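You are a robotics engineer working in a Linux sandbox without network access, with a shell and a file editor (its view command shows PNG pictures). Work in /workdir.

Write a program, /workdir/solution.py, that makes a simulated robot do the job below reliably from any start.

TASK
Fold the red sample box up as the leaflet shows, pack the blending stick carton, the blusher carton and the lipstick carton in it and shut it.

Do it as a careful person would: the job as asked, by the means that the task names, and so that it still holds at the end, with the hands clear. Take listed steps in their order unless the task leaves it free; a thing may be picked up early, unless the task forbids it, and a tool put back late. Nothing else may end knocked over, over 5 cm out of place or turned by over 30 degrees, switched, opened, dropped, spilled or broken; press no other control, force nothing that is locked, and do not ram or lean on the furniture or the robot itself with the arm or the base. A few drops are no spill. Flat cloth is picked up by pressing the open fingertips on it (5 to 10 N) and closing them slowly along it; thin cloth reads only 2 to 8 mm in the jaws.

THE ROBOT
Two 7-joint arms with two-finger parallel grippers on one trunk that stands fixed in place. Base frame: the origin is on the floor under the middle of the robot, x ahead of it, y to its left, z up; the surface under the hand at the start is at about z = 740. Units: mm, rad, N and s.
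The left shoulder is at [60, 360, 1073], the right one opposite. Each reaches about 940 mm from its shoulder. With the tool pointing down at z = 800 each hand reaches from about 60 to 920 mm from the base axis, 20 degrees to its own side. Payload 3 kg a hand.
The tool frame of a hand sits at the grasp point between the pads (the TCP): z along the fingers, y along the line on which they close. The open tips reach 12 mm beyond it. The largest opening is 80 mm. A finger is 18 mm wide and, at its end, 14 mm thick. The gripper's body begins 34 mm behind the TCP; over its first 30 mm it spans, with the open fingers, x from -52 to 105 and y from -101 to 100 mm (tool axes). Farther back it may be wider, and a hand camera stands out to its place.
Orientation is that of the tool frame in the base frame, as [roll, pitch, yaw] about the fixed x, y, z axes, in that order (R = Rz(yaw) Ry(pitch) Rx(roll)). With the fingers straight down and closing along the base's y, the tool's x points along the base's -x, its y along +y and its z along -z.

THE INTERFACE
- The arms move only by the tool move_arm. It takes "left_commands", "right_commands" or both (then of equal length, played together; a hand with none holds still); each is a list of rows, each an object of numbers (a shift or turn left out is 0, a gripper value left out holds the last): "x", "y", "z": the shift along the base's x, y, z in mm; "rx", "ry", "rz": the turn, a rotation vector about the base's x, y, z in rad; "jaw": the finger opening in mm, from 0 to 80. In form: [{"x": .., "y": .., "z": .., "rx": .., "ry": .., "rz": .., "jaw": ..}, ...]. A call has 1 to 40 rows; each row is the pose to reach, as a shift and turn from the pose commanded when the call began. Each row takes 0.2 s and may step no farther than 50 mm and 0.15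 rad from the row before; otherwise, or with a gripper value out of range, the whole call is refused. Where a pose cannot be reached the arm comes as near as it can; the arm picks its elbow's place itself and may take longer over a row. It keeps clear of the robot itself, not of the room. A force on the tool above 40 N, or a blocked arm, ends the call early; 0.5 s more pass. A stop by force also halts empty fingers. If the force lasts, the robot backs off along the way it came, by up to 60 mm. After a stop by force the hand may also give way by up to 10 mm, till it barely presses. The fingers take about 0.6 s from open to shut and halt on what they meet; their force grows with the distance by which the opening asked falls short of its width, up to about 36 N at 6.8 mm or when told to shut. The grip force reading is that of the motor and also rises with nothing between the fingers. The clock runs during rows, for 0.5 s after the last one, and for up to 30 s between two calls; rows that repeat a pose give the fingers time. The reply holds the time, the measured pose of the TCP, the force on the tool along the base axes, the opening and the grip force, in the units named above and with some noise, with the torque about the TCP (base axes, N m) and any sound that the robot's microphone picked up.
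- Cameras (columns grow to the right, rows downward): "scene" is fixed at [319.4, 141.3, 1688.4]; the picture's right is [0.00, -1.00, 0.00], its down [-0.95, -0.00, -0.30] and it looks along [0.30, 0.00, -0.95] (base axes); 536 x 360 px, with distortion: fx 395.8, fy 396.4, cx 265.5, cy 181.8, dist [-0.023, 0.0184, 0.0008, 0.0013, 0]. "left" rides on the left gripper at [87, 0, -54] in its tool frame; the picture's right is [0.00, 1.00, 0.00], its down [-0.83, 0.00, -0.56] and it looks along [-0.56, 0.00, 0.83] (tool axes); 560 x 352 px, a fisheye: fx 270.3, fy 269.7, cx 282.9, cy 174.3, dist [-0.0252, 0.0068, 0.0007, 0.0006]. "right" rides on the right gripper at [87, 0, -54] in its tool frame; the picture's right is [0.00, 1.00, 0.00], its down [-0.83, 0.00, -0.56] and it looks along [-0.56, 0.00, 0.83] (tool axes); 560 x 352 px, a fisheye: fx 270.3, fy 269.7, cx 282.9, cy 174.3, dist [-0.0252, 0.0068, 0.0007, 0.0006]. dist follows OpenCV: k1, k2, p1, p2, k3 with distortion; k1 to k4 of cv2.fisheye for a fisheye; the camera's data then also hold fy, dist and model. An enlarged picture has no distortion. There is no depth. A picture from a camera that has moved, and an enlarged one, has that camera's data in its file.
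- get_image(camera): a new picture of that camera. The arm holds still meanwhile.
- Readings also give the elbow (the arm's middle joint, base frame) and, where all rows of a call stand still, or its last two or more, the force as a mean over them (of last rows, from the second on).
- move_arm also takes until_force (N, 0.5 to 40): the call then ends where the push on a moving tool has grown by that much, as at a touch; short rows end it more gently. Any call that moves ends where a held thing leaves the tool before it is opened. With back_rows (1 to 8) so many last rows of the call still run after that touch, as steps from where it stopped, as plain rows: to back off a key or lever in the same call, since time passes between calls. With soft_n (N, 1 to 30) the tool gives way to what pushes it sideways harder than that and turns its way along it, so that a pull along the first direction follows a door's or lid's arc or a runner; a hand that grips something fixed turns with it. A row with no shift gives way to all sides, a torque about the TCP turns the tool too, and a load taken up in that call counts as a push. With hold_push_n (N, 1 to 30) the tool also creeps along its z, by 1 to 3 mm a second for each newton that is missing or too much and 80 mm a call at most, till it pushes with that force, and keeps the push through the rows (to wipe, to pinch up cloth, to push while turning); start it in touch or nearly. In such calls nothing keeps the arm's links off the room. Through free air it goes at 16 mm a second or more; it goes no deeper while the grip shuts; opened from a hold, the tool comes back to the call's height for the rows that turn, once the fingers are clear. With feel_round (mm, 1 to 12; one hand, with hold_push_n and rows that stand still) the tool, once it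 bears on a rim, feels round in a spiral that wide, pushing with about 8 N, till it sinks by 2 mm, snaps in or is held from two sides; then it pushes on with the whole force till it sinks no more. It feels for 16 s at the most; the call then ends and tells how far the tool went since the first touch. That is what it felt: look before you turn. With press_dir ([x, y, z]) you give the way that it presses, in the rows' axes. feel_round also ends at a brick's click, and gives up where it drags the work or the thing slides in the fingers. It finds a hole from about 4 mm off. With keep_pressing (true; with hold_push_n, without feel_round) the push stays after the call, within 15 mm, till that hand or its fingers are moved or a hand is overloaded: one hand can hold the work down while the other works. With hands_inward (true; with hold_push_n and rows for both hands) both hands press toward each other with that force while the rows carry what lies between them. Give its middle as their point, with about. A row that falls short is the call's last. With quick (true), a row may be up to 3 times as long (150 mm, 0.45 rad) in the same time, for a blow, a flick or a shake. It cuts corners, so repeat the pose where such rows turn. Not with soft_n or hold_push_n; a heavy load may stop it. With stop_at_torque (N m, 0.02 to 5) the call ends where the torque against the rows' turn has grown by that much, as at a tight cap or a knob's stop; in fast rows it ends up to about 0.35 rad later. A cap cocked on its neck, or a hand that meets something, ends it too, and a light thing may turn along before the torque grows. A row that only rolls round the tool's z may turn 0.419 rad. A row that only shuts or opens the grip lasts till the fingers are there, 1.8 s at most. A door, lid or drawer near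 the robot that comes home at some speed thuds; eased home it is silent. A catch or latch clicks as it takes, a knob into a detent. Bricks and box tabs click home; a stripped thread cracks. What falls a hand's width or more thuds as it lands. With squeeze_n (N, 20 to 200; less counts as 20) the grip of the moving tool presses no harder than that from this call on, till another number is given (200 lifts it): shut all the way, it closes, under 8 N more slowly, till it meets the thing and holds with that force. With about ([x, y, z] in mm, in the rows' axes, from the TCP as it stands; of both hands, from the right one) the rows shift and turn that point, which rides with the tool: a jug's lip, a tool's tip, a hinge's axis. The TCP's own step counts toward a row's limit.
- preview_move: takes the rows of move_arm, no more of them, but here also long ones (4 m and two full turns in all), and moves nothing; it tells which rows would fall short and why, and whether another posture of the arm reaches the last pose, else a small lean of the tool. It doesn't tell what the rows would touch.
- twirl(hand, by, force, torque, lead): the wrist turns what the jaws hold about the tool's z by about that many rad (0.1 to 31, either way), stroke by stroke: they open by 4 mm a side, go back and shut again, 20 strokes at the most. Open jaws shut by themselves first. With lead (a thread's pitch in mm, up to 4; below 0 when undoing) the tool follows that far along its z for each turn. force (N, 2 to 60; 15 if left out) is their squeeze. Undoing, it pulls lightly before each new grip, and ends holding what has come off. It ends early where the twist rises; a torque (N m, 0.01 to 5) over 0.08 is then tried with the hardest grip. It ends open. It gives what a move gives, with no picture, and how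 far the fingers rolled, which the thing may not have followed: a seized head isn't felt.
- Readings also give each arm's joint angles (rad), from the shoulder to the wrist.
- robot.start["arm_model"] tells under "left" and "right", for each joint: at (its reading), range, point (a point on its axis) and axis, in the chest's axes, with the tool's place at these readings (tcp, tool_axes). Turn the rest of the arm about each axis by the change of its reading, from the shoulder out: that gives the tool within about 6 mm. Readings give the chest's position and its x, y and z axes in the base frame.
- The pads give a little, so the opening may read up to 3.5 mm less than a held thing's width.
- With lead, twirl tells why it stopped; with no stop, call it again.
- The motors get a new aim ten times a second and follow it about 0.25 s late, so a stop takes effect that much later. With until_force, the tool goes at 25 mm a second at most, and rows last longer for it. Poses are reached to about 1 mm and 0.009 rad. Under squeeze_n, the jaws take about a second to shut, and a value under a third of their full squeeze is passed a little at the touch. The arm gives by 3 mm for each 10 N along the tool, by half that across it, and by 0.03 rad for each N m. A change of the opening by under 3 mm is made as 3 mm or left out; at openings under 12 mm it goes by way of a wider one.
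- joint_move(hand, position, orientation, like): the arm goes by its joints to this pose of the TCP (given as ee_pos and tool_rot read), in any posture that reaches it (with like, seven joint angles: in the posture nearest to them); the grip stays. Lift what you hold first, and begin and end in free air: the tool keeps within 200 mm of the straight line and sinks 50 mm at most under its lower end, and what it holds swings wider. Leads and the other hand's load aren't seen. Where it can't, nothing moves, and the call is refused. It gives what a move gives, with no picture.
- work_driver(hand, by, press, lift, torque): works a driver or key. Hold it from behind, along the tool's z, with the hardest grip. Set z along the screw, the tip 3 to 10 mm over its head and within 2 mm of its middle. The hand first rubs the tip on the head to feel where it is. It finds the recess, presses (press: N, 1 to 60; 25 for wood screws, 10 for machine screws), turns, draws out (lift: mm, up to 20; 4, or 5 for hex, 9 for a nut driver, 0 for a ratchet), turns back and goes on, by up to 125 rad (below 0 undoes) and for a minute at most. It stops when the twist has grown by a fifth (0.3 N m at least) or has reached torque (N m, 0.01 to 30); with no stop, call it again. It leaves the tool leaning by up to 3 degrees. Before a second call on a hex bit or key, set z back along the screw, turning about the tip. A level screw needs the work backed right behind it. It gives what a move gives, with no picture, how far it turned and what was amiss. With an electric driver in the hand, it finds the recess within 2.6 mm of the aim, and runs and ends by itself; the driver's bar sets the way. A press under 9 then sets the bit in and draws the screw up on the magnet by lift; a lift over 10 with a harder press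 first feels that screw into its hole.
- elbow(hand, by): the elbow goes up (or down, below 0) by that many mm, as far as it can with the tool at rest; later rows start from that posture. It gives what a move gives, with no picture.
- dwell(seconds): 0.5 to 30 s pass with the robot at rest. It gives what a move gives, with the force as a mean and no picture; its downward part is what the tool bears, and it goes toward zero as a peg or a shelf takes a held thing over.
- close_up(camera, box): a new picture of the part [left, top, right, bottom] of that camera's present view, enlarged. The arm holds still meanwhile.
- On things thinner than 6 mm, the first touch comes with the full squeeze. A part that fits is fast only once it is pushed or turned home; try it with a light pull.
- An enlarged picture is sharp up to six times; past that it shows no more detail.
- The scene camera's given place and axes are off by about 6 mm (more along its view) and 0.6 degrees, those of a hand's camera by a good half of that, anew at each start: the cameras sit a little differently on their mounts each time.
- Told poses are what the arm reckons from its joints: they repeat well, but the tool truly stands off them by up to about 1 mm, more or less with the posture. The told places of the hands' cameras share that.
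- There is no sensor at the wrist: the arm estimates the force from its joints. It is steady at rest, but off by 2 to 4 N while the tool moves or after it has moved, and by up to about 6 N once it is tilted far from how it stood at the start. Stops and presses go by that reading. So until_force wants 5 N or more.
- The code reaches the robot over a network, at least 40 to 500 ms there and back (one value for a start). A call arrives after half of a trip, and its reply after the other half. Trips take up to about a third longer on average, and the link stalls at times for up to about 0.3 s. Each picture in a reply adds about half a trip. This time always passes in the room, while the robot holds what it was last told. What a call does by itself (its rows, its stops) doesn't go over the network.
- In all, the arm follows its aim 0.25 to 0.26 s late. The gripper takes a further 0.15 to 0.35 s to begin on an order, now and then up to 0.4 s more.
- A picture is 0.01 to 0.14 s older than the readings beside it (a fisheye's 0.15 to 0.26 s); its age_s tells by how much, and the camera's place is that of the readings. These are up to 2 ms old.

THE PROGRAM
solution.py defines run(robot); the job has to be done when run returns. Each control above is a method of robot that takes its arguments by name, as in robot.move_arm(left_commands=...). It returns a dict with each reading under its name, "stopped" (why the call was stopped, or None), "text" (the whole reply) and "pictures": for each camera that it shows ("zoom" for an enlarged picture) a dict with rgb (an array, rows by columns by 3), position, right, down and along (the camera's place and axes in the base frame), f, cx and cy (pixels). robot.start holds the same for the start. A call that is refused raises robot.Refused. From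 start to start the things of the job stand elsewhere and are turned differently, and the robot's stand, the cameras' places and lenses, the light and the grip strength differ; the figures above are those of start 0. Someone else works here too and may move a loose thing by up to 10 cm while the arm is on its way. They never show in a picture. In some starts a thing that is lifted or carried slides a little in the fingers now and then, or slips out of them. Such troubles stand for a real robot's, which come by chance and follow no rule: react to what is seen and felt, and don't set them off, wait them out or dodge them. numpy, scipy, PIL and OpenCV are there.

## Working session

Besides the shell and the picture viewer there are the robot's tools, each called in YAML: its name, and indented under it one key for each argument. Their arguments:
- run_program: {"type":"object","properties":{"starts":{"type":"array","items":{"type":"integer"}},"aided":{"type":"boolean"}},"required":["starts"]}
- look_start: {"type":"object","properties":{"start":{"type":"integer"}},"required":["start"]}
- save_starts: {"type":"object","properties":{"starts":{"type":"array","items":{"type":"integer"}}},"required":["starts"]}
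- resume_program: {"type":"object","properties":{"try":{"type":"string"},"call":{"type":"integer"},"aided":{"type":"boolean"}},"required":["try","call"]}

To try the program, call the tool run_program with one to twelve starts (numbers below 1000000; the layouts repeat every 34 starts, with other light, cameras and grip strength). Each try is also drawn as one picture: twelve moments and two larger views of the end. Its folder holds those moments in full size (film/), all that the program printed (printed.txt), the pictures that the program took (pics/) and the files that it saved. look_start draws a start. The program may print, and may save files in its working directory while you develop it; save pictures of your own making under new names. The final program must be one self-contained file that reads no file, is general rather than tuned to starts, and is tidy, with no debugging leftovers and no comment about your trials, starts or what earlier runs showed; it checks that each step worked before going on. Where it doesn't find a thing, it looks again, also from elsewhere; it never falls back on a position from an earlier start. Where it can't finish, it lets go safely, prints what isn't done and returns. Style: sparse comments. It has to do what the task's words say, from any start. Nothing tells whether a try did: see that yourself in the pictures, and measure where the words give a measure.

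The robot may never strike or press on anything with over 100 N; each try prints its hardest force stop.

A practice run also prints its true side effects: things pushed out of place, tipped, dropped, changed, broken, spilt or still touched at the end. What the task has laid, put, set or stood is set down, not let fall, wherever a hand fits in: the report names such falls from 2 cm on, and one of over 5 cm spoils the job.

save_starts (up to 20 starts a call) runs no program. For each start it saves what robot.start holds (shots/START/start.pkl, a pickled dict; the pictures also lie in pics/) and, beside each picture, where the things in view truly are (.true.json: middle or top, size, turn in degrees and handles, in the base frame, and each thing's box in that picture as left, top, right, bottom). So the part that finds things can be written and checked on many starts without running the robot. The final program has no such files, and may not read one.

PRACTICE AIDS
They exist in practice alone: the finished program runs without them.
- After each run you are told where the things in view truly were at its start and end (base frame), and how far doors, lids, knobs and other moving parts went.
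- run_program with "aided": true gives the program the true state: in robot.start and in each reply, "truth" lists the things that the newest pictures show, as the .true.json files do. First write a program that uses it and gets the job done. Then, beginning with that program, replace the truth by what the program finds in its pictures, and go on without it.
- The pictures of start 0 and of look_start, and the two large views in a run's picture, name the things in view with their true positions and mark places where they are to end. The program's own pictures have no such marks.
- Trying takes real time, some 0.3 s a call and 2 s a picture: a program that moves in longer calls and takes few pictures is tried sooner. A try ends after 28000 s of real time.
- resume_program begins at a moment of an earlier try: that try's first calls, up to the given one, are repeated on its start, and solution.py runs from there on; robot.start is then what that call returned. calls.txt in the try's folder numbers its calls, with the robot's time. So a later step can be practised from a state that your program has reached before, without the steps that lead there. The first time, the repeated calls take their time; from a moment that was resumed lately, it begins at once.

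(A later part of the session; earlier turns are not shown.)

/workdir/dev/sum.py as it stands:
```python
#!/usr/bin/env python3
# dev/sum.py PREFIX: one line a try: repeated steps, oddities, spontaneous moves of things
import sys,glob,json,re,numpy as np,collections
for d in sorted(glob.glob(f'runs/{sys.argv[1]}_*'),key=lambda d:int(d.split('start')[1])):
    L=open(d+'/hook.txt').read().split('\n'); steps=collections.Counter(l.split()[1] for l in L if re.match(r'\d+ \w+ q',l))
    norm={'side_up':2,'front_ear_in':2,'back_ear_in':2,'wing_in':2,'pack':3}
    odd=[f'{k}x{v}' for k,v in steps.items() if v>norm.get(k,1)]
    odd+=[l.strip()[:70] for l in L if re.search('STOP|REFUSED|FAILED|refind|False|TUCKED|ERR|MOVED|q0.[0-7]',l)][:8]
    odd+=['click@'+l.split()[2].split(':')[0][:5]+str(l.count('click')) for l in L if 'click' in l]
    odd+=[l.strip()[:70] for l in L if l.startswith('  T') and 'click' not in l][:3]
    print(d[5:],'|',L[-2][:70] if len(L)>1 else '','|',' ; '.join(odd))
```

run_program:
  starts: [35,36,37,38,40,41,42,43,44,59]
  aided: true

```text
start 35: the program ran to its end; ended at 1103 s after 587 calls; force stops 0; side effects: none; picture: runs/054_start35/film.png
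truly, at the start (base frame, mm): red sample box middle [563.0, -9.0, 741.0], turned -104.0 degrees; blending stick carton middle [520.0, 212.0, 750.0], turned -110.0 degrees; red sample box inside top [565.0, -10.0, 743.0], turned -104.0 degrees; blusher carton middle [552.0, -245.0, 749.0], turned -154.0 degrees; lipstick carton middle [603.0, -338.0, 751.0], turned -77.0 degrees; red sample box left back ear middle [665.0, 82.0, 741.0], turned to 0.0 degrees (shut 90.0, open 0.0); red sample box left side middle [590.0, 101.0, 741.0], turned to 0.0 degrees (shut 90.0, open 0.0); red sample box left lid wing middle [737.0, 54.0, 741.0], turned to 0.0 degrees (shut 90.0, open 0.0); red sample box left front ear middle [512.0, 119.0, 741.0], turned to -0.0 degrees (shut 90.0, open 0.0); red sample box back wall middle [639.0, -28.0, 741.0], turned to -0.0 degrees (shut 90.0, open 0.0); red sample box lid middle [710.0, -45.0, 741.0], turned to -0.0 degrees (shut 90.0, open 0.0); red sample box front wall middle [487.0, 9.0, 741.0], turned to -0.0 degrees (shut 90.0, open 0.0); gold applicator head middle [638.0, 347.0, 762.0], turned -96.0 degrees; red sample box wall top middle [463.0, 15.0, 741.0], turned to -0.0 degrees (shut 90.0, open 0.0); gold applicator head middle [557.0, 344.0, 762.0], turned -78.0 degrees; red sample box right back ear middle [612.0, -137.0, 741.0], turned to 0.0 degrees (shut 90.0, open 0.0)
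truly, at the end (base frame, mm): red sample box middle [482.0, -79.0, 741.0], turned -1.0 degrees; red sample box inside top [482.0, -77.0, 743.0], turned -1.0 degrees; red sample box wall top middle [481.0, -133.0, 785.0], turned to 79.1 degrees (shut 90.0, open 0.0); red sample box lid flap middle [481.0, -124.0, 766.0], turned to 86.0 degrees (shut 90.0, open 0.0); red sample box front wall middle [481.0, -136.0, 763.0], turned to 89.4 degrees (shut 90.0, open 0.0); red sample box inner wall middle [481.0, -129.0, 765.0], turned to 99.8 degrees (shut 90.0, open 0.0); red sample box lid middle [482.0, -72.0, 784.0], turned to 93.5 degrees (shut 90.0, open 0.0); red sample box right side middle [574.0, -81.0, 763.0], turned to 89.4 degrees (shut 90.0, open 0.0); red sample box left side middle [390.0, -78.0, 763.0], turned to 89.4 degrees (shut 90.0, open 0.0); red sample box back wall middle [483.0, -21.0, 763.0], turned to 87.1 degrees (shut 90.0, open 0.0); gold applicator head middle [557.0, 344.0, 762.0], turned -78.0 degrees; gold applicator head middle [638.0, 347.0, 762.0], turned -96.0 degrees; gold applicator head middle [555.0, 408.0, 762.0], turned -91.0 degrees; gold applicator head middle [642.0, 409.0, 762.0], turned -100.0 degrees; red cap middle [515.0, 504.0, 752.0], turned 0.0 degrees; red cap middle [569.0, 503.0, 752.0], turned 0.0 degrees
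truly, parts that move: red sample box left back ear turns from 90 (shut) to 0 (open) degrees: 0 at the start, -32.1 to 156.5 on the way, 89.3 at the end; red sample box left side turns from 90 (shut) to 0 (open) degrees: 0 at the start, 0 to 147.5 on the way, 89.4 at the end; red sample box left lid wing turns from 90 (shut) to 0 (open) degrees: 0 at the start, 0 to 157.7 on the way, 93.5 at the end; red sample box left front ear turns from 90 (shut) to 0 (open) degrees: -0 at the start, -32.2 to 156 on the way, 89.5 at the end; red sample box back wall turns from 90 (shut) to 0 (open) degrees: -0 at the start, -1.9 to 90.6 on the way, 87.1 at the end; red sample box lid turns from 90 (shut) to 0 (open) degrees: -0 at the start, -0.3 to 93.5 on the way, 93.5 at the end; red sample box front wall turns from 90 (shut) to 0 (open) degrees: -0 at the start, -0.1 to 90.8 on the way, 89.4 at the end; red sample box wall top turns from 90 (shut) to 0 (open) degrees: -0 at the start, -0 to 98.2 on the way, 79.1 at the end

start 36: the program ran to its end; ended at 1039 s after 606 calls; force stops 1, the hardest at 40 N; side effects: none; picture: runs/054_start36/film.png
truly, at the start (base frame, mm): red sample box middle [589.0, -31.0, 741.0], turned -80.0 degrees; blending stick carton middle [674.0, 237.0, 750.0], turned 163.0 degrees; red sample box inside top [591.0, -31.0, 743.0], turned -80.0 degrees; blusher carton middle [610.0, -230.0, 749.0], turned -75.0 degrees; lipstick carton middle [814.0, -206.0, 751.0], turned 167.0 degrees; red sample box right front ear middle [530.0, -156.0, 741.0], turned to -0.0 degrees (shut 90.0, open 0.0); gold applicator head middle [607.0, 344.0, 762.0], turned -78.0 degrees; red sample box right side middle [609.0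, -143.0, 741.0], turned to 0.0 degrees (shut 90.0, open 0.0); gold applicator head middle [688.0, 347.0, 762.0], turned -96.0 degrees; gold applicator head middle [605.0, 408.0, 762.0], turned -91.0 degrees; red sample box inner wall middle [464.0, -53.0, 741.0], turned to -0.0 degrees (shut 90.0, open 0.0); red sample box wall top middle [488.0, -49.0, 741.0], turned to -0.0 degrees (shut 90.0, open 0.0); gold applicator head middle [692.0, 409.0, 762.0], turned -100.0 degrees; red sample box front wall middle [512.0, -45.0, 741.0], turned to -0.0 degrees (shut 90.0, open 0.0); red sample box right back ear middle [685.0, -129.0, 741.0], turned to 0.0 degrees (shut 90.0, open 0.0); red sample box left back ear middle [646.0, 93.0, 741.0], turned to 0.0 degrees (shut 90.0, open 0.0)
truly, at the end (base frame, mm): red sample box inside top [532.0, -79.0, 743.0], turned -1.0 degrees; red sample box wall top middle [531.0, -134.0, 785.0], turned to 80.3 degrees (shut 90.0, open 0.0); red sample box lid flap middle [531.0, -125.0, 766.0], turned to 86.1 degrees (shut 90.0, open 0.0); red sample box front wall middle [531.0, -137.0, 763.0], turned to 89.4 degrees (shut 90.0, open 0.0); red sample box inner wall middle [531.0, -130.0, 765.0], turned to 98.6 degrees (shut 90.0, open 0.0); red sample box lid middle [533.0, -73.0, 784.0], turned to 93.4 degrees (shut 90.0, open 0.0); red sample box left lid wing middle [447.0, -73.0, 769.0], turned to 94.8 degrees (shut 90.0, open 0.0); red sample box right side middle [624.0, -82.0, 763.0], turned to 89.4 degrees (shut 90.0, open 0.0); red sample box left side middle [441.0, -78.0, 763.0], turned to 89.4 degrees (shut 90.0, open 0.0); red sample box back wall middle [534.0, -23.0, 763.0], turned to 87.1 degrees (shut 90.0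, open 0.0); gold applicator head middle [607.0, 344.0, 762.0], turned -78.0 degrees; gold applicator head middle [688.0, 347.0, 762.0], turned -96.0 degrees; gold applicator head middle [605.0, 408.0, 762.0], turned -91.0 degrees; gold applicator head middle [692.0, 409.0, 762.0], turned -100.0 degrees; red cap middle [565.0, 504.0, 752.0], turned 0.0 degrees; red cap middle [619.0, 503.0, 752.0], turned 0.0 degrees
truly, parts that move: red sample box right front ear turns from 90 (shut) to 0 (open) degrees: -0 at the start, -27.9 to 156.6 on the way, 89.5 at the end; red sample box right side turns from 90 (shut) to 0 (open) degrees: 0 at the start, 0 to 146.6 on the way, 89.4 at the end; red sample box inner wall turns from 90 (shut) to 0 (open) degrees: -0 at the start, -0 to 109.3 on the way, 98.6 at the end; red sample box wall top turns from 90 (shut) to 0 (open) degrees: -0 at the start, -0 to 97.8 on the way, 80.3 at the end; red sample box front wall turns from 90 (shut) to 0 (open) degrees: -0 at the start, -0.1 to 91.3 on the way, 89.4 at the end; red sample box right back ear turns from 90 (shut) to 0 (open) degrees: 0 at the start, -27.9 to 155 on the way, 89.3 at the end; red sample box left back ear turns from 90 (shut) to 0 (open) degrees: 0 at the start, -27.9 to 157.6 on the way, 89.3 at the end; red sample box left side turns from 90 (shut) to 0 (open) degrees: 0 at the start, 0 to 146.5 on the way, 89.4 at the end

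start 37: the program ran to its end; ended at 1151 s after 652 calls; force stops 0; side effects: none; picture: runs/054_start37/film.png
truly, at the start (base frame, mm): red sample box middle [581.0, -142.0, 741.0], turned 83.0 degrees; blending stick carton middle [729.0, 71.0, 750.0], turned 146.0 degrees; red sample box inside top [579.0, -142.0, 743.0], turned 83.0 degrees; blusher carton middle [726.0, -347.0, 749.0], turned -175.0 degrees; lipstick carton middle [465.0, -307.0, 751.0], turned 139.0 degrees; red sample box right lid wing middle [440.0, -23.0, 741.0], turned to 0.0 degrees (shut 90.0, open 0.0); red sample box left back ear middle [490.0, -246.0, 741.0], turned to 0.0 degrees (shut 90.0, open 0.0); red sample box left lid wing middle [416.0, -226.0, 741.0], turned to 0.0 degrees (shut 90.0, open 0.0); red sample box right back ear middle [517.0, -21.0, 741.0], turned to 0.0 degrees (shut 90.0, open 0.0); red sample box left side middle [567.0, -255.0, 741.0], turned to 0.0 degrees (shut 90.0, open 0.0); red sample box lid flap middle [362.0, -117.0, 741.0], turned to -0.0 degrees (shut 90.0, open 0.0); red sample box lid middle [430.0, -125.0, 741.0], turned to -0.0 degrees (shut 90.0, open 0.0); red sample box left front ear middle [647.0, -264.0, 741.0], turned to -0.0 degrees (shut 90.0, open 0.0); red sample box right side middle [594.0, -30.0, 741.0], turned to 0.0 degrees (shut 90.0, open 0.0); red sample box back wall middle [503.0, -133.0, 741.0], turned to -0.0 degrees (shut 90.0, open 0.0); gold applicator head middle [557.0, 294.0, 762.0], turned -78.0 degrees
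truly, at the end (base frame, mm): red sample box inside top [483.0, -129.0, 743.0], turned 0.0 degrees; red sample box wall top middle [483.0, -185.0, 785.0], turned to 80.0 degrees (shut 90.0, open 0.0); red sample box front wall middle [483.0, -188.0, 763.0], turned to 89.4 degrees (shut 90.0, open 0.0); red sample box inner wall middle [483.0, -181.0, 765.0], turned to 98.9 degrees (shut 90.0, open 0.0); red sample box lid middle [484.0, -125.0, 782.0], turned to 93.6 degrees (shut 90.0, open 0.0); red sample box left lid wing middle [398.0, -127.0, 767.0], turned to 93.9 degrees (shut 90.0, open 0.0); red sample box right side middle [575.0, -132.0, 763.0], turned to 89.7 degrees (shut 90.0, open 0.0); red sample box left side middle [392.0, -131.0, 763.0], turned to 89.4 degrees (shut 90.0, open 0.0); red sample box back wall middle [484.0, -74.0, 763.0], turned to 88.8 degrees (shut 90.0, open 0.0); gold applicator head middle [557.0, 294.0, 762.0], turned -78.0 degrees; gold applicator head middle [638.0, 297.0, 762.0], turned -96.0 degrees; gold applicator head middle [555.0, 358.0, 762.0], turned -91.0 degrees; gold applicator head middle [642.0, 359.0, 762.0], turned -100.0 degrees; red cap middle [515.0, 454.0, 752.0], turned 0.0 degrees
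truly, parts that move: red sample box right lid wing turns from 90 (shut) to 0 (open) degrees: 0 at the start, -0.1 to 158.5 on the way, 93.9 at the end; red sample box left back ear turns from 90 (shut) to 0 (open) degrees: 0 at the start, -31.1 to 156.6 on the way, 89.4 at the end; red sample box left lid wing turns from 90 (shut) to 0 (open) degrees: 0 at the start, 0 to 158.5 on the way, 93.9 at the end; red sample box right back ear turns from 90 (shut) to 0 (open) degrees: 0 at the start, -24.6 to 168.4 on the way, 94.6 at the end; red sample box left side turns from 90 (shut) to 0 (open) degrees: 0 at the start, -0.3 to 147.3 on the way, 89.4 at the end; red sample box lid flap turns from 90 (shut) to 0 (open) degrees: -0 at the start, -0.1 to 107.6 on the way, 86.4 at the end; red sample box lid turns from 90 (shut) to 0 (open) degrees: -0 at the start, -1.6 to 93.6 on the way, 93.6 at the end; red sample box left front ear turns from 90 (shut) to 0 (open) degrees: -0 at the start, -31.1 to 158.1 on the way, 89.5 at the end

start 38: the program ran to its end; ended at 1106 s after 610 calls; force stops 1, the hardest at 40 N; side effects: none; picture: runs/054_start38/film.png
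truly, at the start (base frame, mm): red sample box middle [657.0, 103.0, 741.0], turned -52.0 degrees; blending stick carton middle [511.0, 317.0, 750.0], turned -115.0 degrees; red sample box inside top [658.0, 104.0, 743.0], turned -52.0 degrees; blusher carton middle [524.0, -169.0, 749.0], turned 92.0 degrees; lipstick carton middle [689.0, -118.0, 751.0], turned 37.0 degrees; red sample box left side middle [587.0, 193.0, 741.0], turned to 0.0 degrees (shut 90.0, open 0.0); red sample box left front ear middle [524.0, 143.0, 741.0], turned to -0.0 degrees (shut 90.0, open 0.0); red sample box left back ear middle [649.0, 240.0, 741.0], turned to 0.0 degrees (shut 90.0, open 0.0); red sample box right front ear middle [663.0, -35.0, 741.0], turned to -0.0 degrees (shut 90.0, open 0.0); gold applicator head middle [607.0, 444.0, 762.0], turned -78.0 degrees; red sample box left lid wing middle [715.0, 279.0, 741.0], turned to 0.0 degrees (shut 90.0, open 0.0); red sample box right side middle [726.0, 14.0, 741.0], turned to 0.0 degrees (shut 90.0, open 0.0); red sample box front wall middle [595.0, 55.0, 741.0], turned to -0.0 degrees (shut 90.0, open 0.0); red sample box back wall middle [719.0, 151.0, 741.0], turned to -0.0 degrees (shut 90.0, open 0.0); red sample box wall top middle [575.0, 40.0, 741.0], turned to -0.0 degrees (shut 90.0, open 0.0); gold applicator head middle [688.0, 447.0, 762.0], turned -96.0 degrees
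truly, at the end (base frame, mm): red sample box inside top [534.0, -68.0, 743.0], turned -1.0 degrees; red sample box wall top middle [532.0, -123.0, 785.0], turned to 80.1 degrees (shut 90.0, open 0.0); red sample box lid flap middle [533.0, -115.0, 768.0], turned to 86.6 degrees (shut 90.0, open 0.0); red sample box front wall middle [532.0, -127.0, 763.0], turned to 89.4 degrees (shut 90.0, open 0.0); red sample box inner wall middle [532.0, -120.0, 765.0], turned to 98.8 degrees (shut 90.0, open 0.0); red sample box lid middle [534.0, -63.0, 785.0], turned to 92.8 degrees (shut 90.0, open 0.0); red sample box left lid wing middle [448.0, -63.0, 769.0], turned to 92.5 degrees (shut 90.0, open 0.0); red sample box left side middle [442.0, -68.0, 763.0], turned to 89.4 degrees (shut 90.0, open 0.0); red sample box right side middle [625.0, -72.0, 763.0], turned to 89.4 degrees (shut 90.0, open 0.0); red sample box back wall middle [535.0, -12.0, 763.0], turned to 87.0 degrees (shut 90.0, open 0.0); gold applicator head middle [607.0, 444.0, 762.0], turned -78.0 degrees; gold applicator head middle [688.0, 447.0, 762.0], turned -96.0 degrees; gold applicator head middle [605.0, 508.0, 762.0], turned -91.0 degrees
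truly, parts that move: red sample box left side turns from 90 (shut) to 0 (open) degrees: 0 at the start, 0 to 145.5 on the way, 89.4 at the end; red sample box left front ear turns from 90 (shut) to 0 (open) degrees: -0 at the start, -26.5 to 157.9 on the way, 89.5 at the end; red sample box left back ear turns from 90 (shut) to 0 (open) degrees: 0 at the start, -26.4 to 156.6 on the way, 89.3 at the end; red sample box right front ear turns from 90 (shut) to 0 (open) degrees: -0 at the start, -27.2 to 157.1 on the way, 89.5 at the end; red sample box left lid wing turns from 90 (shut) to 0 (open) degrees: 0 at the start, 0 to 156.2 on the way, 92.5 at the end; red sample box right side turns from 90 (shut) to 0 (open) degrees: 0 at the start, 0 to 145.8 on the way, 89.4 at the end; red sample box front wall turns from 90 (shut) to 0 (open) degrees: -0 at the start, -0.1 to 90.8 on the way, 89.4 at the end; red sample box back wall turns from 90 (shut) to 0 (open) degrees: -0 at the start, -2.3 to 90.6 on the way, 87 at the end

start 40: the program ran to its end; ended at 1319 s after 674 calls; force stops 1, the hardest at 40 N; side effects: none; picture: runs/054_start40/film.png
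truly, at the start (base frame, mm): red sample box middle [641.0, -57.0, 741.0], turned 104.0 degrees; blending stick carton middle [581.0, 206.0, 750.0], turned -13.0 degrees; red sample box inside top [639.0, -58.0, 743.0], turned 104.0 degrees; blusher carton middle [448.0, -274.0, 749.0], turned 44.0 degrees; lipstick carton middle [592.0, -273.0, 751.0], turned -37.0 degrees; red sample box left lid wing middle [516.0, -193.0, 741.0], turned to 0.0 degrees (shut 90.0, open 0.0); red sample box right back ear middle [539.0, 34.0, 741.0], turned to 0.0 degrees (shut 90.0, open 0.0); red sample box left back ear middle [592.0, -185.0, 741.0], turned to 0.0 degrees (shut 90.0, open 0.0); red sample box right side middle [614.0, 53.0, 741.0], turned to 0.0 degrees (shut 90.0, open 0.0); red sample box right lid wing middle [468.0, 6.0, 741.0], turned to 0.0 degrees (shut 90.0, open 0.0); gold applicator head middle [557.0, 394.0, 762.0], turned -78.0 degrees; red sample box left side middle [668.0, -167.0, 741.0], turned to 0.0 degrees (shut 90.0, open 0.0); red sample box right front ear middle [693.0, 71.0, 741.0], turned to -0.0 degrees (shut 90.0, open 0.0); gold applicator head middle [638.0, 397.0, 762.0], turned -96.0 degrees; red sample box lid middle [494.0, -93.0, 741.0], turned to -0.0 degrees (shut 90.0, open 0.0); red sample box back wall middle [565.0, -76.0, 741.0], turned to -0.0 degrees (shut 90.0, open 0.0)
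truly, at the end (base frame, mm): red sample box middle [483.0, -71.0, 741.0], turned -1.0 degrees; red sample box inside top [483.0, -70.0, 743.0], turned -1.0 degrees; red sample box wall top middle [482.0, -125.0, 785.0], turned to 80.5 degrees (shut 90.0, open 0.0); red sample box lid flap middle [482.0, -116.0, 768.0], turned to 86.9 degrees (shut 90.0, open 0.0); red sample box front wall middle [482.0, -128.0, 763.0], turned to 89.4 degrees (shut 90.0, open 0.0); red sample box inner wall middle [482.0, -121.0, 764.0], turned to 98.4 degrees (shut 90.0, open 0.0); red sample box lid middle [483.0, -64.0, 785.0], turned to 92.5 degrees (shut 90.0, open 0.0); red sample box left side middle [391.0, -70.0, 763.0], turned to 89.4 degrees (shut 90.0, open 0.0); red sample box right side middle [575.0, -73.0, 763.0], turned to 89.4 degrees (shut 90.0, open 0.0); red sample box back wall middle [484.0, -14.0, 763.0], turned to 87.0 degrees (shut 90.0, open 0.0); gold applicator head middle [557.0, 394.0, 762.0], turned -78.0 degrees; gold applicator head middle [638.0, 397.0, 762.0], turned -96.0 degrees; gold applicator head middle [555.0, 458.0, 762.0], turned -91.0 degrees; gold applicator head middle [642.0, 459.0, 762.0], turned -100.0 degrees
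truly, parts that move: red sample box left lid wing turns from 90 (shut) to 0 (open) degrees: 0 at the start, 0 to 159.9 on the way, 94.9 at the end; red sample box right back ear turns from 90 (shut) to 0 (open) degrees: 0 at the start, -40.9 to 153.5 on the way, 89.3 at the end; red sample box left back ear turns from 90 (shut) to 0 (open) degrees: 0 at the start, -27.9 to 158.5 on the way, 89.3 at the end; red sample box right side turns from 90 (shut) to 0 (open) degrees: 0 at the start, 0 to 149.7 on the way, 89.4 at the end; red sample box right lid wing turns from 90 (shut) to 0 (open) degrees: 0 at the start, 0 to 162.9 on the way, 96.8 at the end; red sample box left side turns from 90 (shut) to 0 (open) degrees: 0 at the start, -0.5 to 146.5 on the way, 89.4 at the end; red sample box right front ear turns from 90 (shut) to 0 (open) degrees: -0 at the start, -41 to 158 on the way, 89.5 at the end; red sample box lid turns from 90 (shut) to 0 (open) degrees: -0 at the start, -1.4 to 92.5 on the way, 92.5 at the end

start 41: the program ran to its end; ended at 1062 s after 586 calls; force stops 1, the hardest at 40 N; side effects: none; picture: runs/054_start41/film.png
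truly, at the start (base frame, mm): red sample box middle [608.0, -89.0, 741.0], turned -78.0 degrees; blending stick carton middle [620.0, 241.0, 750.0], turned -70.0 degrees; red sample box inside top [610.0, -88.0, 743.0], turned -78.0 degrees; blusher carton middle [590.0, -381.0, 749.0], turned 86.0 degrees; lipstick carton middle [706.0, -313.0, 751.0], turned 180.0 degrees; red sample box left back ear middle [660.0, 38.0, 741.0], turned to 0.0 degrees (shut 90.0, open 0.0); red sample box left side middle [584.0, 22.0, 741.0], turned to 0.0 degrees (shut 90.0, open 0.0); gold applicator head middle [607.0, 344.0, 762.0], turned -78.0 degrees; red sample box left lid wing middle [736.0, 45.0, 741.0], turned to 0.0 degrees (shut 90.0, open 0.0); red sample box left front ear middle [506.0, 4.0, 741.0], turned to -0.0 degrees (shut 90.0, open 0.0); gold applicator head middle [688.0, 347.0, 762.0], turned -96.0 degrees; gold applicator head middle [605.0, 408.0, 762.0], turned -91.0 degrees; red sample box back wall middle [685.0, -72.0, 741.0], turned to -0.0 degrees (shut 90.0, open 0.0); gold applicator head middle [692.0, 409.0, 762.0], turned -100.0 degrees; red sample box lid middle [756.0, -56.0, 741.0], turned to -0.0 degrees (shut 90.0, open 0.0); red sample box front wall middle [532.0, -105.0, 741.0], turned to -0.0 degrees (shut 90.0, open 0.0)
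truly, at the end (base frame, mm): red sample box inside top [534.0, -81.0, 743.0], turned -3.0 degrees; red sample box wall top middle [531.0, -136.0, 785.0], turned to 79.6 degrees (shut 90.0, open 0.0); red sample box lid flap middle [531.0, -128.0, 767.0], turned to 86.3 degrees (shut 90.0, open 0.0); red sample box front wall middle [530.0, -139.0, 763.0], turned to 89.4 degrees (shut 90.0, open 0.0); red sample box inner wall middle [531.0, -132.0, 765.0], turned to 99.3 degrees (shut 90.0, open 0.0); red sample box lid middle [534.0, -75.0, 784.0], turned to 93.2 degrees (shut 90.0, open 0.0); red sample box left lid wing middle [448.0, -73.0, 769.0], turned to 94.8 degrees (shut 90.0, open 0.0); red sample box right side middle [625.0, -87.0, 763.0], turned to 89.4 degrees (shut 90.0, open 0.0); red sample box left side middle [442.0, -77.0, 763.0], turned to 89.4 degrees (shut 90.0, open 0.0); red sample box back wall middle [537.0, -25.0, 763.0], turned to 87.1 degrees (shut 90.0, open 0.0); gold applicator head middle [607.0, 344.0, 762.0], turned -78.0 degrees; gold applicator head middle [688.0, 347.0, 762.0], turned -96.0 degrees; gold applicator head middle [605.0, 408.0, 762.0], turned -91.0 degrees; gold applicator head middle [692.0, 409.0, 762.0], turned -100.0 degrees; red cap middle [565.0, 503.0, 752.0], turned 0.0 degrees; red cap middle [619.0, 502.0, 752.0], turned 0.0 degrees
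truly, parts that move: red sample box left back ear turns from 90 (shut) to 0 (open) degrees: 0 at the start, -24.4 to 156.6 on the way, 89.3 at the end; red sample box left side turns from 90 (shut) to 0 (open) degrees: 0 at the start, 0 to 144.8 on the way, 89.4 at the end; red sample box left lid wing turns from 90 (shut) to 0 (open) degrees: 0 at the start, 0 to 159.7 on the way, 94.8 at the end; red sample box left front ear turns from 90 (shut) to 0 (open) degrees: -0 at the start, -24.4 to 157.6 on the way, 89.5 at the end; red sample box back wall turns from 90 (shut) to 0 (open) degrees: -0 at the start, -2.1 to 90.6 on the way, 87.1 at the end; red sample box lid turns from 90 (shut) to 0 (open) degrees: -0 at the start, -0.7 to 93.2 on the way, 93.2 at the end; red sample box front wall turns from 90 (shut) to 0 (open) degrees: -0 at the start, -0.1 to 91.4 on the way, 89.4 at the end; red sample box right front ear turns from 90 (shut) to 0 (open) degrees: -0 at the start, -25.9 to 157.2 on the way, 89.5 at the end

start 42: the program ran to its end; ended at 1045 s after 592 calls; force stops 1, the hardest at 40 N; side effects: none; picture: runs/054_start42/film.png
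truly, at the start (base frame, mm): red sample box middle [653.0, 101.0, 741.0], turned -29.0 degrees; blending stick carton middle [471.0, 336.0, 750.0], turned -63.0 degrees; red sample box inside top [654.0, 103.0, 743.0], turned -29.0 degrees; blusher carton middle [514.0, -149.0, 749.0], turned -64.0 degrees; lipstick carton middle [453.0, -23.0, 751.0], turned 61.0 degrees; red sample box left back ear middle [592.0, 224.0, 741.0], turned to 0.0 degrees (shut 90.0, open 0.0); red sample box left lid wing middle [638.0, 285.0, 741.0], turned to 0.0 degrees (shut 90.0, open 0.0); red sample box left side middle [554.0, 156.0, 741.0], turned to 0.0 degrees (shut 90.0, open 0.0); gold applicator head middle [557.0, 494.0, 762.0], turned -78.0 degrees; gold applicator head middle [638.0, 497.0, 762.0], turned -96.0 degrees; red sample box left front ear middle [515.0, 86.0, 741.0], turned to -0.0 degrees (shut 90.0, open 0.0); red sample box lid middle [726.0, 234.0, 741.0], turned to -0.0 degrees (shut 90.0, open 0.0); red sample box back wall middle [691.0, 170.0, 741.0], turned to -0.0 degrees (shut 90.0, open 0.0); gold applicator head middle [555.0, 558.0, 762.0], turned -91.0 degrees; red sample box lid flap middle [760.0, 294.0, 741.0], turned to 0.0 degrees (shut 90.0, open 0.0); gold applicator head middle [641.0, 559.0, 762.0], turned -100.0 degrees
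truly, at the end (base frame, mm): red sample box inside top [484.0, -64.0, 743.0], turned -2.0 degrees; red sample box wall top middle [482.0, -119.0, 785.0], turned to 82.6 degrees (shut 90.0, open 0.0); red sample box front wall middle [482.0, -122.0, 763.0], turned to 89.4 degrees (shut 90.0, open 0.0); red sample box inner wall middle [482.0, -115.0, 764.0], turned to 96.3 degrees (shut 90.0, open 0.0); red sample box lid flap middle [482.0, -111.0, 765.0], turned to 85.5 degrees (shut 90.0, open 0.0); red sample box lid middle [484.0, -58.0, 783.0], turned to 94.0 degrees (shut 90.0, open 0.0); red sample box left side middle [392.0, -63.0, 763.0], turned to 89.5 degrees (shut 90.0, open 0.0); red sample box right side middle [575.0, -68.0, 763.0], turned to 89.5 degrees (shut 90.0, open 0.0); red sample box back wall middle [485.0, -8.0, 763.0], turned to 87.1 degrees (shut 90.0, open 0.0); gold applicator head middle [557.0, 494.0, 762.0], turned -78.0 degrees
truly, parts that move: red sample box left back ear turns from 90 (shut) to 0 (open) degrees: 0 at the start, -27.9 to 157.4 on the way, 89.3 at the end; red sample box left lid wing turns from 90 (shut) to 0 (open) degrees: 0 at the start, 0 to 157.8 on the way, 93.5 at the end; red sample box left side turns from 90 (shut) to 0 (open) degrees: 0 at the start, 0 to 146.4 on the way, 89.5 at the end; red sample box left front ear turns from 90 (shut) to 0 (open) degrees: -0 at the start, -27.9 to 159.1 on the way, 89.5 at the end; red sample box lid turns from 90 (shut) to 0 (open) degrees: -0 at the start, -1.5 to 94 on the way, 94 at the end; red sample box back wall turns from 90 (shut) to 0 (open) degrees: -0 at the start, -1.9 to 90.6 on the way, 87.1 at the end; red sample box lid flap turns from 90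 (shut) to 0 (open) degrees: 0 at the start, -0.1 to 107.9 on the way, 85.5 at the end; red sample box inner wall turns from 90 (shut) to 0 (open) degrees: 0 at the start, 0 to 109 on the way, 96.3 at the end

start 43: the program ran to its end; ended at 1466 s after 872 calls; force stops 3, the hardest at 40 N; side effects: none; picture: runs/054_start43/film.png
truly, at the start (base frame, mm): red sample box middle [590.0, -2.0, 741.0], turned 111.0 degrees; blending stick carton middle [518.0, 234.0, 750.0], turned -41.0 degrees; red sample box inside top [588.0, -3.0, 743.0], turned 111.0 degrees; blusher carton middle [420.0, -310.0, 749.0], turned -70.0 degrees; lipstick carton middle [579.0, -214.0, 751.0], turned 150.0 degrees; red sample box left lid wing middle [483.0, -153.0, 741.0], turned to 0.0 degrees (shut 90.0, open 0.0); red sample box left back ear middle [558.0, -135.0, 741.0], turned to 0.0 degrees (shut 90.0, open 0.0); red sample box lid middle [449.0, -57.0, 741.0], turned to -0.0 degrees (shut 90.0, open 0.0); red sample box lid flap middle [385.0, -82.0, 741.0], turned to 0.0 degrees (shut 90.0, open 0.0); red sample box left side middle [631.0, -108.0, 741.0], turned to 0.0 degrees (shut 90.0, open 0.0); red sample box right front ear middle [624.0, 132.0, 741.0], turned to -0.0 degrees (shut 90.0, open 0.0); red sample box back wall middle [517.0, -30.0, 741.0], turned to -0.0 degrees (shut 90.0, open 0.0); red sample box right side middle [549.0, 103.0, 741.0], turned to 0.0 degrees (shut 90.0, open 0.0); gold applicator head middle [588.0, 397.0, 762.0], turned -96.0 degrees; gold applicator head middle [507.0, 394.0, 762.0], turned -78.0 degrees; red sample box right back ear middle [476.0, 75.0, 741.0], turned to 0.0 degrees (shut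 90.0, open 0.0)
truly, at the end (base frame, mm): red sample box inside top [429.0, -67.0, 743.0], turned -3.0 degrees; red sample box wall top middle [426.0, -122.0, 785.0], turned to 84.6 degrees (shut 90.0, open 0.0); red sample box lid flap middle [426.0, -114.0, 769.0], turned to 87.1 degrees (shut 90.0, open 0.0); red sample box front wall middle [425.0, -125.0, 763.0], turned to 89.3 degrees (shut 90.0, open 0.0); red sample box inner wall middle [426.0, -118.0, 764.0], turned to 94.4 degrees (shut 90.0, open 0.0); red sample box lid middle [429.0, -61.0, 785.0], turned to 92.2 degrees (shut 90.0, open 0.0); red sample box right side middle [520.0, -74.0, 763.0], turned to 89.4 degrees (shut 90.0, open 0.0); red sample box left side middle [337.0, -63.0, 763.0], turned to 89.4 degrees (shut 90.0, open 0.0); red sample box back wall middle [432.0, -11.0, 763.0], turned to 87.0 degrees (shut 90.0, open 0.0); gold applicator head middle [507.0, 394.0, 762.0], turned -78.0 degrees; gold applicator head middle [588.0, 397.0, 762.0], turned -96.0 degrees; gold applicator head middle [505.0, 458.0, 762.0], turned -91.0 degrees; gold applicator head middle [592.0, 459.0, 762.0], turned -100.0 degrees
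truly, parts that move: red sample box left lid wing turns from 90 (shut) to 0 (open) degrees: 0 at the start, 0 to 161.4 on the way, 95.8 at the end; red sample box left back ear turns from 90 (shut) to 0 (open) degrees: 0 at the start, -27.9 to 157.7 on the way, 89.3 at the end; red sample box lid turns from 90 (shut) to 0 (open) degrees: -0 at the start, -1.1 to 92.4 on the way, 92.2 at the end; red sample box lid flap turns from 90 (shut) to 0 (open) degrees: 0 at the start, -0.1 to 118.9 on the way, 87.1 at the end; red sample box left side turns from 90 (shut) to 0 (open) degrees: 0 at the start, -0.2 to 146.4 on the way, 89.4 at the end; red sample box right front ear turns from 90 (shut) to 0 (open) degrees: -0 at the start, -27.8 to 157.6 on the way, 89.5 at the end; red sample box back wall turns from 90 (shut) to 0 (open) degrees: -0 at the start, -2.1 to 90.7 on the way, 87 at the end; red sample box right side turns from 90 (shut) to 0 (open) degrees: 0 at the start, 0 to 146 on the way, 89.4 at the end

start 44: the program ran to its end; ended at 1197 s after 659 calls; force stops 0; side effects: none; picture: runs/054_start44/film.png
truly, at the start (base frame, mm): red sample box middle [688.0, 20.0, 741.0], turned 124.0 degrees; blending stick carton middle [636.0, 349.0, 750.0], turned -146.0 degrees; red sample box inside top [687.0, 19.0, 743.0], turned 124.0 degrees; blusher carton middle [510.0, -227.0, 749.0], turned -81.0 degrees; lipstick carton middle [641.0, -235.0, 751.0], turned -162.0 degrees; red sample box right front ear middle [693.0, 159.0, 741.0], turned to -0.0 degrees (shut 90.0, open 0.0); red sample box left lid wing middle [617.0, -150.0, 741.0], turned to 0.0 degrees (shut 90.0, open 0.0); red sample box right side middle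 [626.0, 114.0, 741.0], turned to 0.0 degrees (shut 90.0, open 0.0); red sample box right back ear middle [561.0, 71.0, 741.0], turned to 0.0 degrees (shut 90.0, open 0.0); red sample box left back ear middle [686.0, -117.0, 741.0], turned to 0.0 degrees (shut 90.0, open 0.0); red sample box lid flap middle [505.0, -101.0, 741.0], turned to 0.0 degrees (shut 90.0, open 0.0); gold applicator head middle [607.0, 444.0, 762.0], turned -78.0 degrees; red sample box lid middle [562.0, -63.0, 741.0], turned to -0.0 degrees (shut 90.0, open 0.0); gold applicator head middle [688.0, 447.0, 762.0], turned -96.0 degrees; red sample box front wall middle [753.0, 63.0, 741.0], turned to -0.0 degrees (shut 90.0, open 0.0); red sample box wall top middle [774.0, 77.0, 741.0], turned to -0.0 degrees (shut 90.0, open 0.0)
truly, at the end (base frame, mm): red sample box middle [531.0, -130.0, 741.0], turned -4.0 degrees; blending stick carton middle [477.0, -118.0, 753.0], turned 85.0 degrees; red sample box inside top [532.0, -128.0, 743.0], turned -4.0 degrees; blusher carton middle [520.0, -117.0, 752.0], turned -95.0 degrees; lipstick carton middle [579.0, -129.0, 754.0], turned -94.0 degrees; red sample box lid flap middle [536.0, -71.0, 889.0], turned to -41.3 degrees (shut 90.0, open 0.0); red sample box wall top middle [527.0, -183.0, 785.0], turned to 84.5 degrees (shut 90.0, open 0.0); red sample box lid middle [537.0, -62.0, 824.0], turned to 56.5 degrees (shut 90.0, open 0.0); red sample box left lid wing middle [449.0, -71.0, 822.0], turned to 89.8 degrees (shut 90.0, open 0.0); red sample box right lid wing middle [623.0, -85.0, 822.0], turned to 88.6 degrees (shut 90.0, open 0.0); red sample box inner wall middle [528.0, -179.0, 764.0], turned to 94.5 degrees (shut 90.0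, open 0.0); red sample box front wall middle [527.0, -186.0, 763.0], turned to 89.3 degrees (shut 90.0, open 0.0); red sample box left side middle [440.0, -123.0, 763.0], turned to 90.0 degrees (shut 90.0, open 0.0); red sample box right side middle [623.0, -137.0, 763.0], turned to 90.0 degrees (shut 90.0, open 0.0); red sample box left back ear middle [469.0, -71.0, 763.0], turned to 88.6 degrees (shut 90.0, open 0.0); red sample box right back ear middle [602.0, -81.0, 763.0], turned to 88.2 degrees (shut 90.0, open 0.0)
truly, parts that move: red sample box right front ear turns from 90 (shut) to 0 (open) degrees: -0 at the start, -27.9 to 160 on the way, 89.5 at the end; red sample box left lid wing turns from 90 (shut) to 0 (open) degrees: 0 at the start, 0 to 161.8 on the way, 89.8 at the end; red sample box right side turns from 90 (shut) to 0 (open) degrees: 0 at the start, 0 to 146.4 on the way, 90 at the end; red sample box right back ear turns from 90 (shut) to 0 (open) degrees: 0 at the start, -27.9 to 154.7 on the way, 88.2 at the end; red sample box left back ear turns from 90 (shut) to 0 (open) degrees: 0 at the start, -26.5 to 157.6 on the way, 88.6 at the end; red sample box lid flap turns from 90 (shut) to 0 (open) degrees: 0 at the start, -98.4 to 108.9 on the way, -41.3 at the end; red sample box lid turns from 90 (shut) to 0 (open) degrees: -0 at the start, -1.5 to 97.2 on the way, 56.5 at the end; red sample box front wall turns from 90 (shut) to 0 (open) degrees: -0 at the start, -0 to 90.8 on the way, 89.3 at the end
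Not done: shut the box (the back wall and lid would not stay in place).

start 59: the program ran to its end; ended at 1024 s after 579 calls; force stops 1, the hardest at 40 N; side effects: none; picture: runs/054_start59/film.png
truly, at the start (base frame, mm): red sample box middle [630.0, 118.0, 741.0], turned -142.0 degrees; blending stick carton middle [751.0, 290.0, 750.0], turned 166.0 degrees; red sample box inside top [631.0, 116.0, 743.0], turned -142.0 degrees; blusher carton middle [554.0, -105.0, 749.0], turned -146.0 degrees; lipstick carton middle [637.0, -177.0, 751.0], turned 100.0 degrees; red sample box inner wall middle [551.0, 217.0, 741.0], turned to 0.0 degrees (shut 90.0, open 0.0); red sample box wall top middle [566.0, 198.0, 741.0], turned to -0.0 degrees (shut 90.0, open 0.0); red sample box front wall middle [581.0, 179.0, 741.0], turned to -0.0 degrees (shut 90.0, open 0.0); gold applicator head middle [557.0, 494.0, 762.0], turned -78.0 degrees; red sample box left front ear middle [669.0, 251.0, 741.0], turned to -0.0 degrees (shut 90.0, open 0.0); red sample box right front ear middle [492.0, 110.0, 741.0], turned to -0.0 degrees (shut 90.0, open 0.0); gold applicator head middle [638.0, 497.0, 762.0], turned -96.0 degrees; gold applicator head middle [555.0, 558.0, 762.0], turned -91.0 degrees; red sample box left side middle [719.0, 188.0, 741.0], turned to 0.0 degrees (shut 90.0, open 0.0); red sample box right lid wing middle [646.0, -67.0, 741.0], turned to 0.0 degrees (shut 90.0, open 0.0); red sample box right side middle [542.0, 47.0, 741.0], turned to 0.0 degrees (shut 90.0, open 0.0)
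truly, at the end (base frame, mm): red sample box middle [485.0, -67.0, 741.0], turned 0.0 degrees; red sample box inside top [485.0, -65.0, 743.0], turned 0.0 degrees; red sample box wall top middle [484.0, -120.0, 785.0], turned to 81.2 degrees (shut 90.0, open 0.0); red sample box lid flap middle [484.0, -112.0, 768.0], turned to 86.7 degrees (shut 90.0, open 0.0); red sample box front wall middle [484.0, -123.0, 763.0], turned to 89.4 degrees (shut 90.0, open 0.0); red sample box inner wall middle [484.0, -116.0, 764.0], turned to 97.7 degrees (shut 90.0, open 0.0); red sample box lid middle [485.0, -59.0, 785.0], turned to 92.7 degrees (shut 90.0, open 0.0); red sample box left side middle [393.0, -66.0, 763.0], turned to 89.4 degrees (shut 90.0, open 0.0); red sample box right side middle [576.0, -67.0, 763.0], turned to 89.4 degrees (shut 90.0, open 0.0); red sample box back wall middle [485.0, -9.0, 763.0], turned to 87.0 degrees (shut 90.0, open 0.0); gold applicator head middle [557.0, 494.0, 762.0], turned -78.0 degrees
truly, parts that move: red sample box inner wall turns from 90 (shut) to 0 (open) degrees: 0 at the start, 0 to 109.4 on the way, 97.7 at the end; red sample box wall top turns from 90 (shut) to 0 (open) degrees: -0 at the start, -0 to 98.8 on the way, 81.2 at the end; red sample box front wall turns from 90 (shut) to 0 (open) degrees: -0 at the start, -0.1 to 91.2 on the way, 89.4 at the end; red sample box left front ear turns from 90 (shut) to 0 (open) degrees: -0 at the start, -27.9 to 158.3 on the way, 89.5 at the end; red sample box right front ear turns from 90 (shut) to 0 (open) degrees: -0 at the start, -27.9 to 157.1 on the way, 89.5 at the end; red sample box left side turns from 90 (shut) to 0 (open) degrees: 0 at the start, 0 to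 146.3 on the way, 89.4 at the end; red sample box right lid wing turns from 90 (shut) to 0 (open) degrees: 0 at the start, 0 to 161.9 on the way, 96.1 at the end; red sample box right side turns from 90 (shut) to 0 (open) degrees: 0 at the start, 0 to 146.3 on the way, 89.4 at the end
```

```bash
cd /workdir; dev/sum.py 054
```

```text
054_start35 | 587 shut_lid q0.99 (2,-4,359) bw=91 l=86/94 lf=57/86 | squarex6 ; start_back_wallx2 ; click@roll_2
054_start36 | 606 shut_lid q0.99 (1,-0,-1) bw=90 l=87/93 lf=55/86 | squarex4 ; side_upx3 ; front_wall_upx2 ; wing_inx3 ; STOP 227 front_wall_up:768 stopped in row 3 (right hand): the force on ; click@roll_2
054_start37 | 652 shut_lid q0.99 (2,-6,-0) bw=92 l=85/94 lf=54/86 | squarex6 ; side_upx3 ; click@roll_2
054_start38 | 610 shut_lid q0.98 (2,-5,-1) bw=88 l=88/93 | squarex6 ; flap_inx2 ; STOP 449 flap_in:876 stopped in row 3 (left hand): the force on the to ; click@roll_2
054_start40 | 674 shut_lid q0.99 (2,-5,-361) wt=71/80 bw=89 l=87/92 | squarex8 ; side_upx4 ; wing_inx3 ; flap_inx2 ; STOP 514 flap_in:876 stopped in row 3 (left hand): the force on the to ; click@roll_2
054_start41 | 586 shut_lid q0.98 (2,-2,-3) bw=88 l=88/93 | squarex7 ; STOP 77 square:1097 stopped in row 23 (right hand): the force on the t ; click@roll_2
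054_start42 | 592 shut_lid q0.99 (3,1,-2) ERR-1.0,2.3,0.4 t0 wt=73/83 bw=87 l=88/94 | squarex4 ; front_wall_upx2 ; crease_lidx2 ; STOP 241 front_wall_up:768 stopped in row 3 (right hand): the force on ; 314 roll_inner_wall q0.98 (1,7,-0) ERR-0.3,2.2,-0.3 t0 fw=86/89 ; 404 wing_in q0.98 (4,2,0) ERR-0.9,2.1,0.2 t0 llw=96/94 ; 423 start_flap q0.99 (2,1,-1) ERR-0.2,2.3,0.1 t0 lf=31/25 ; 440 flap_in q0.99 (2,1,-1) ERR-0.3,2.3,0.0 t0 lf=64/57 ; 454 start_back_wall q0.97 (1,0,-2) ERR-0.8,2.0,0.2 t0 wt=76/82 bw=18 ; 470 back_wall_up q0.98 (1,0,-2) ERR-0.3,2.2,0.2 t0 wt=75/82 bw=43 ; 491 pack q0.99 (1,0,-2) ERR-0.3,2.3,0.1 t0 wt=75/82 ; click@roll_2
054_start43 | 872 shut_lid q0.99 (-3,-3,-363) wt=69/85 bw=89 l=87/92 lf=68/87 | squarex8 ; side_upx3 ; back_ear_inx3 ; wing_inx4 ; flap_inx3 ; crease_lidx2 ; STOP 445 press_front_wall:838 stopped (right hand): the force on the t ; STOP 676 flap_in:876 stopped in row 3 (left hand): the force on the to ; STOP 691 flap_in:877 stopped in row 6 (left hand): the force on the to ; click@roll_2
054_start44 | 658 shut_lid q0.97 (-0,-63,-365) wt=74/84 bw=59 l=49/56 lf=62/-41 rlw= | squarex6 ; shut_lidx4 ; 470 back_wall_up q0.97 (0,-4,-363) ERR-0.5,2.1,-0.1 t0 bw=42 l=0/11 lf ; 491 pack q0.97 (0,-4,-363) ERR-0.2,2.1,-0.1 t0 wt=75/81 l=0/11 lf=62/2 ; 535 pack q0.97 (0,-4,-363) ERR-0.1,2.1,-0.2 t0 wt=74/81 l=0/11 lf=62/2 ; 577 shut_lid q0.97 (1,-8,-363) ERR-0.5,2.2,-0.1 t0 wt=74/84 bw=63 l=38 ; MOVED 627 lift:1041 red sam [533, -79, 741] [-1, -23, 0] ; MOVED 627 lift:1041 blusher [521, -66, 752] [-1, -23, 0] ; MOVED 627 lift:1041 lipstic [581, -77, 754] [-2, -24, 0] ; MOVED 654 lift:1041 red sam [533, -102, 741] [-2, -28, 0] ; click@roll_2
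054_start59 | 579 shut_lid q0.99 (4,0,360) ERR-0.7,2.0,-0.3 t0 bw=87 l=88/93 | squarex6 ; STOP 78 square:1097 stopped in row 24 (left hand): the force on the to ; 98 square q0.99 (-15,16,300) ERR-0.3,2.2,-0.0 t0 ; 316 roll_inner_wall q0.97 (2,7,361) ERR0.3,2.0,-0.1 t0 fw=89/89 ; 332 back_ear_in q0.98 (2,7,361) ERR-0.7,2.0,-0.2 t0 rbe=89 ; 377 wing_in q0.98 (-6,5,359) ERR-0.4,2.1,-0.3 t0 rlw=99/96 ; 406 wing_in q0.95 (4,3,361) ERR-0.4,2.2,0.0 t0 llw=96/94 ; 552 crease_lid q0.97 (4,2,360) ERR0.2,2.2,-0.3 t0 bw=50 l=34/33 ; 579 shut_lid q0.99 (4,0,360) ERR-0.7,2.0,-0.3 t0 bw=87 l=88/93 ; click@roll_2
```

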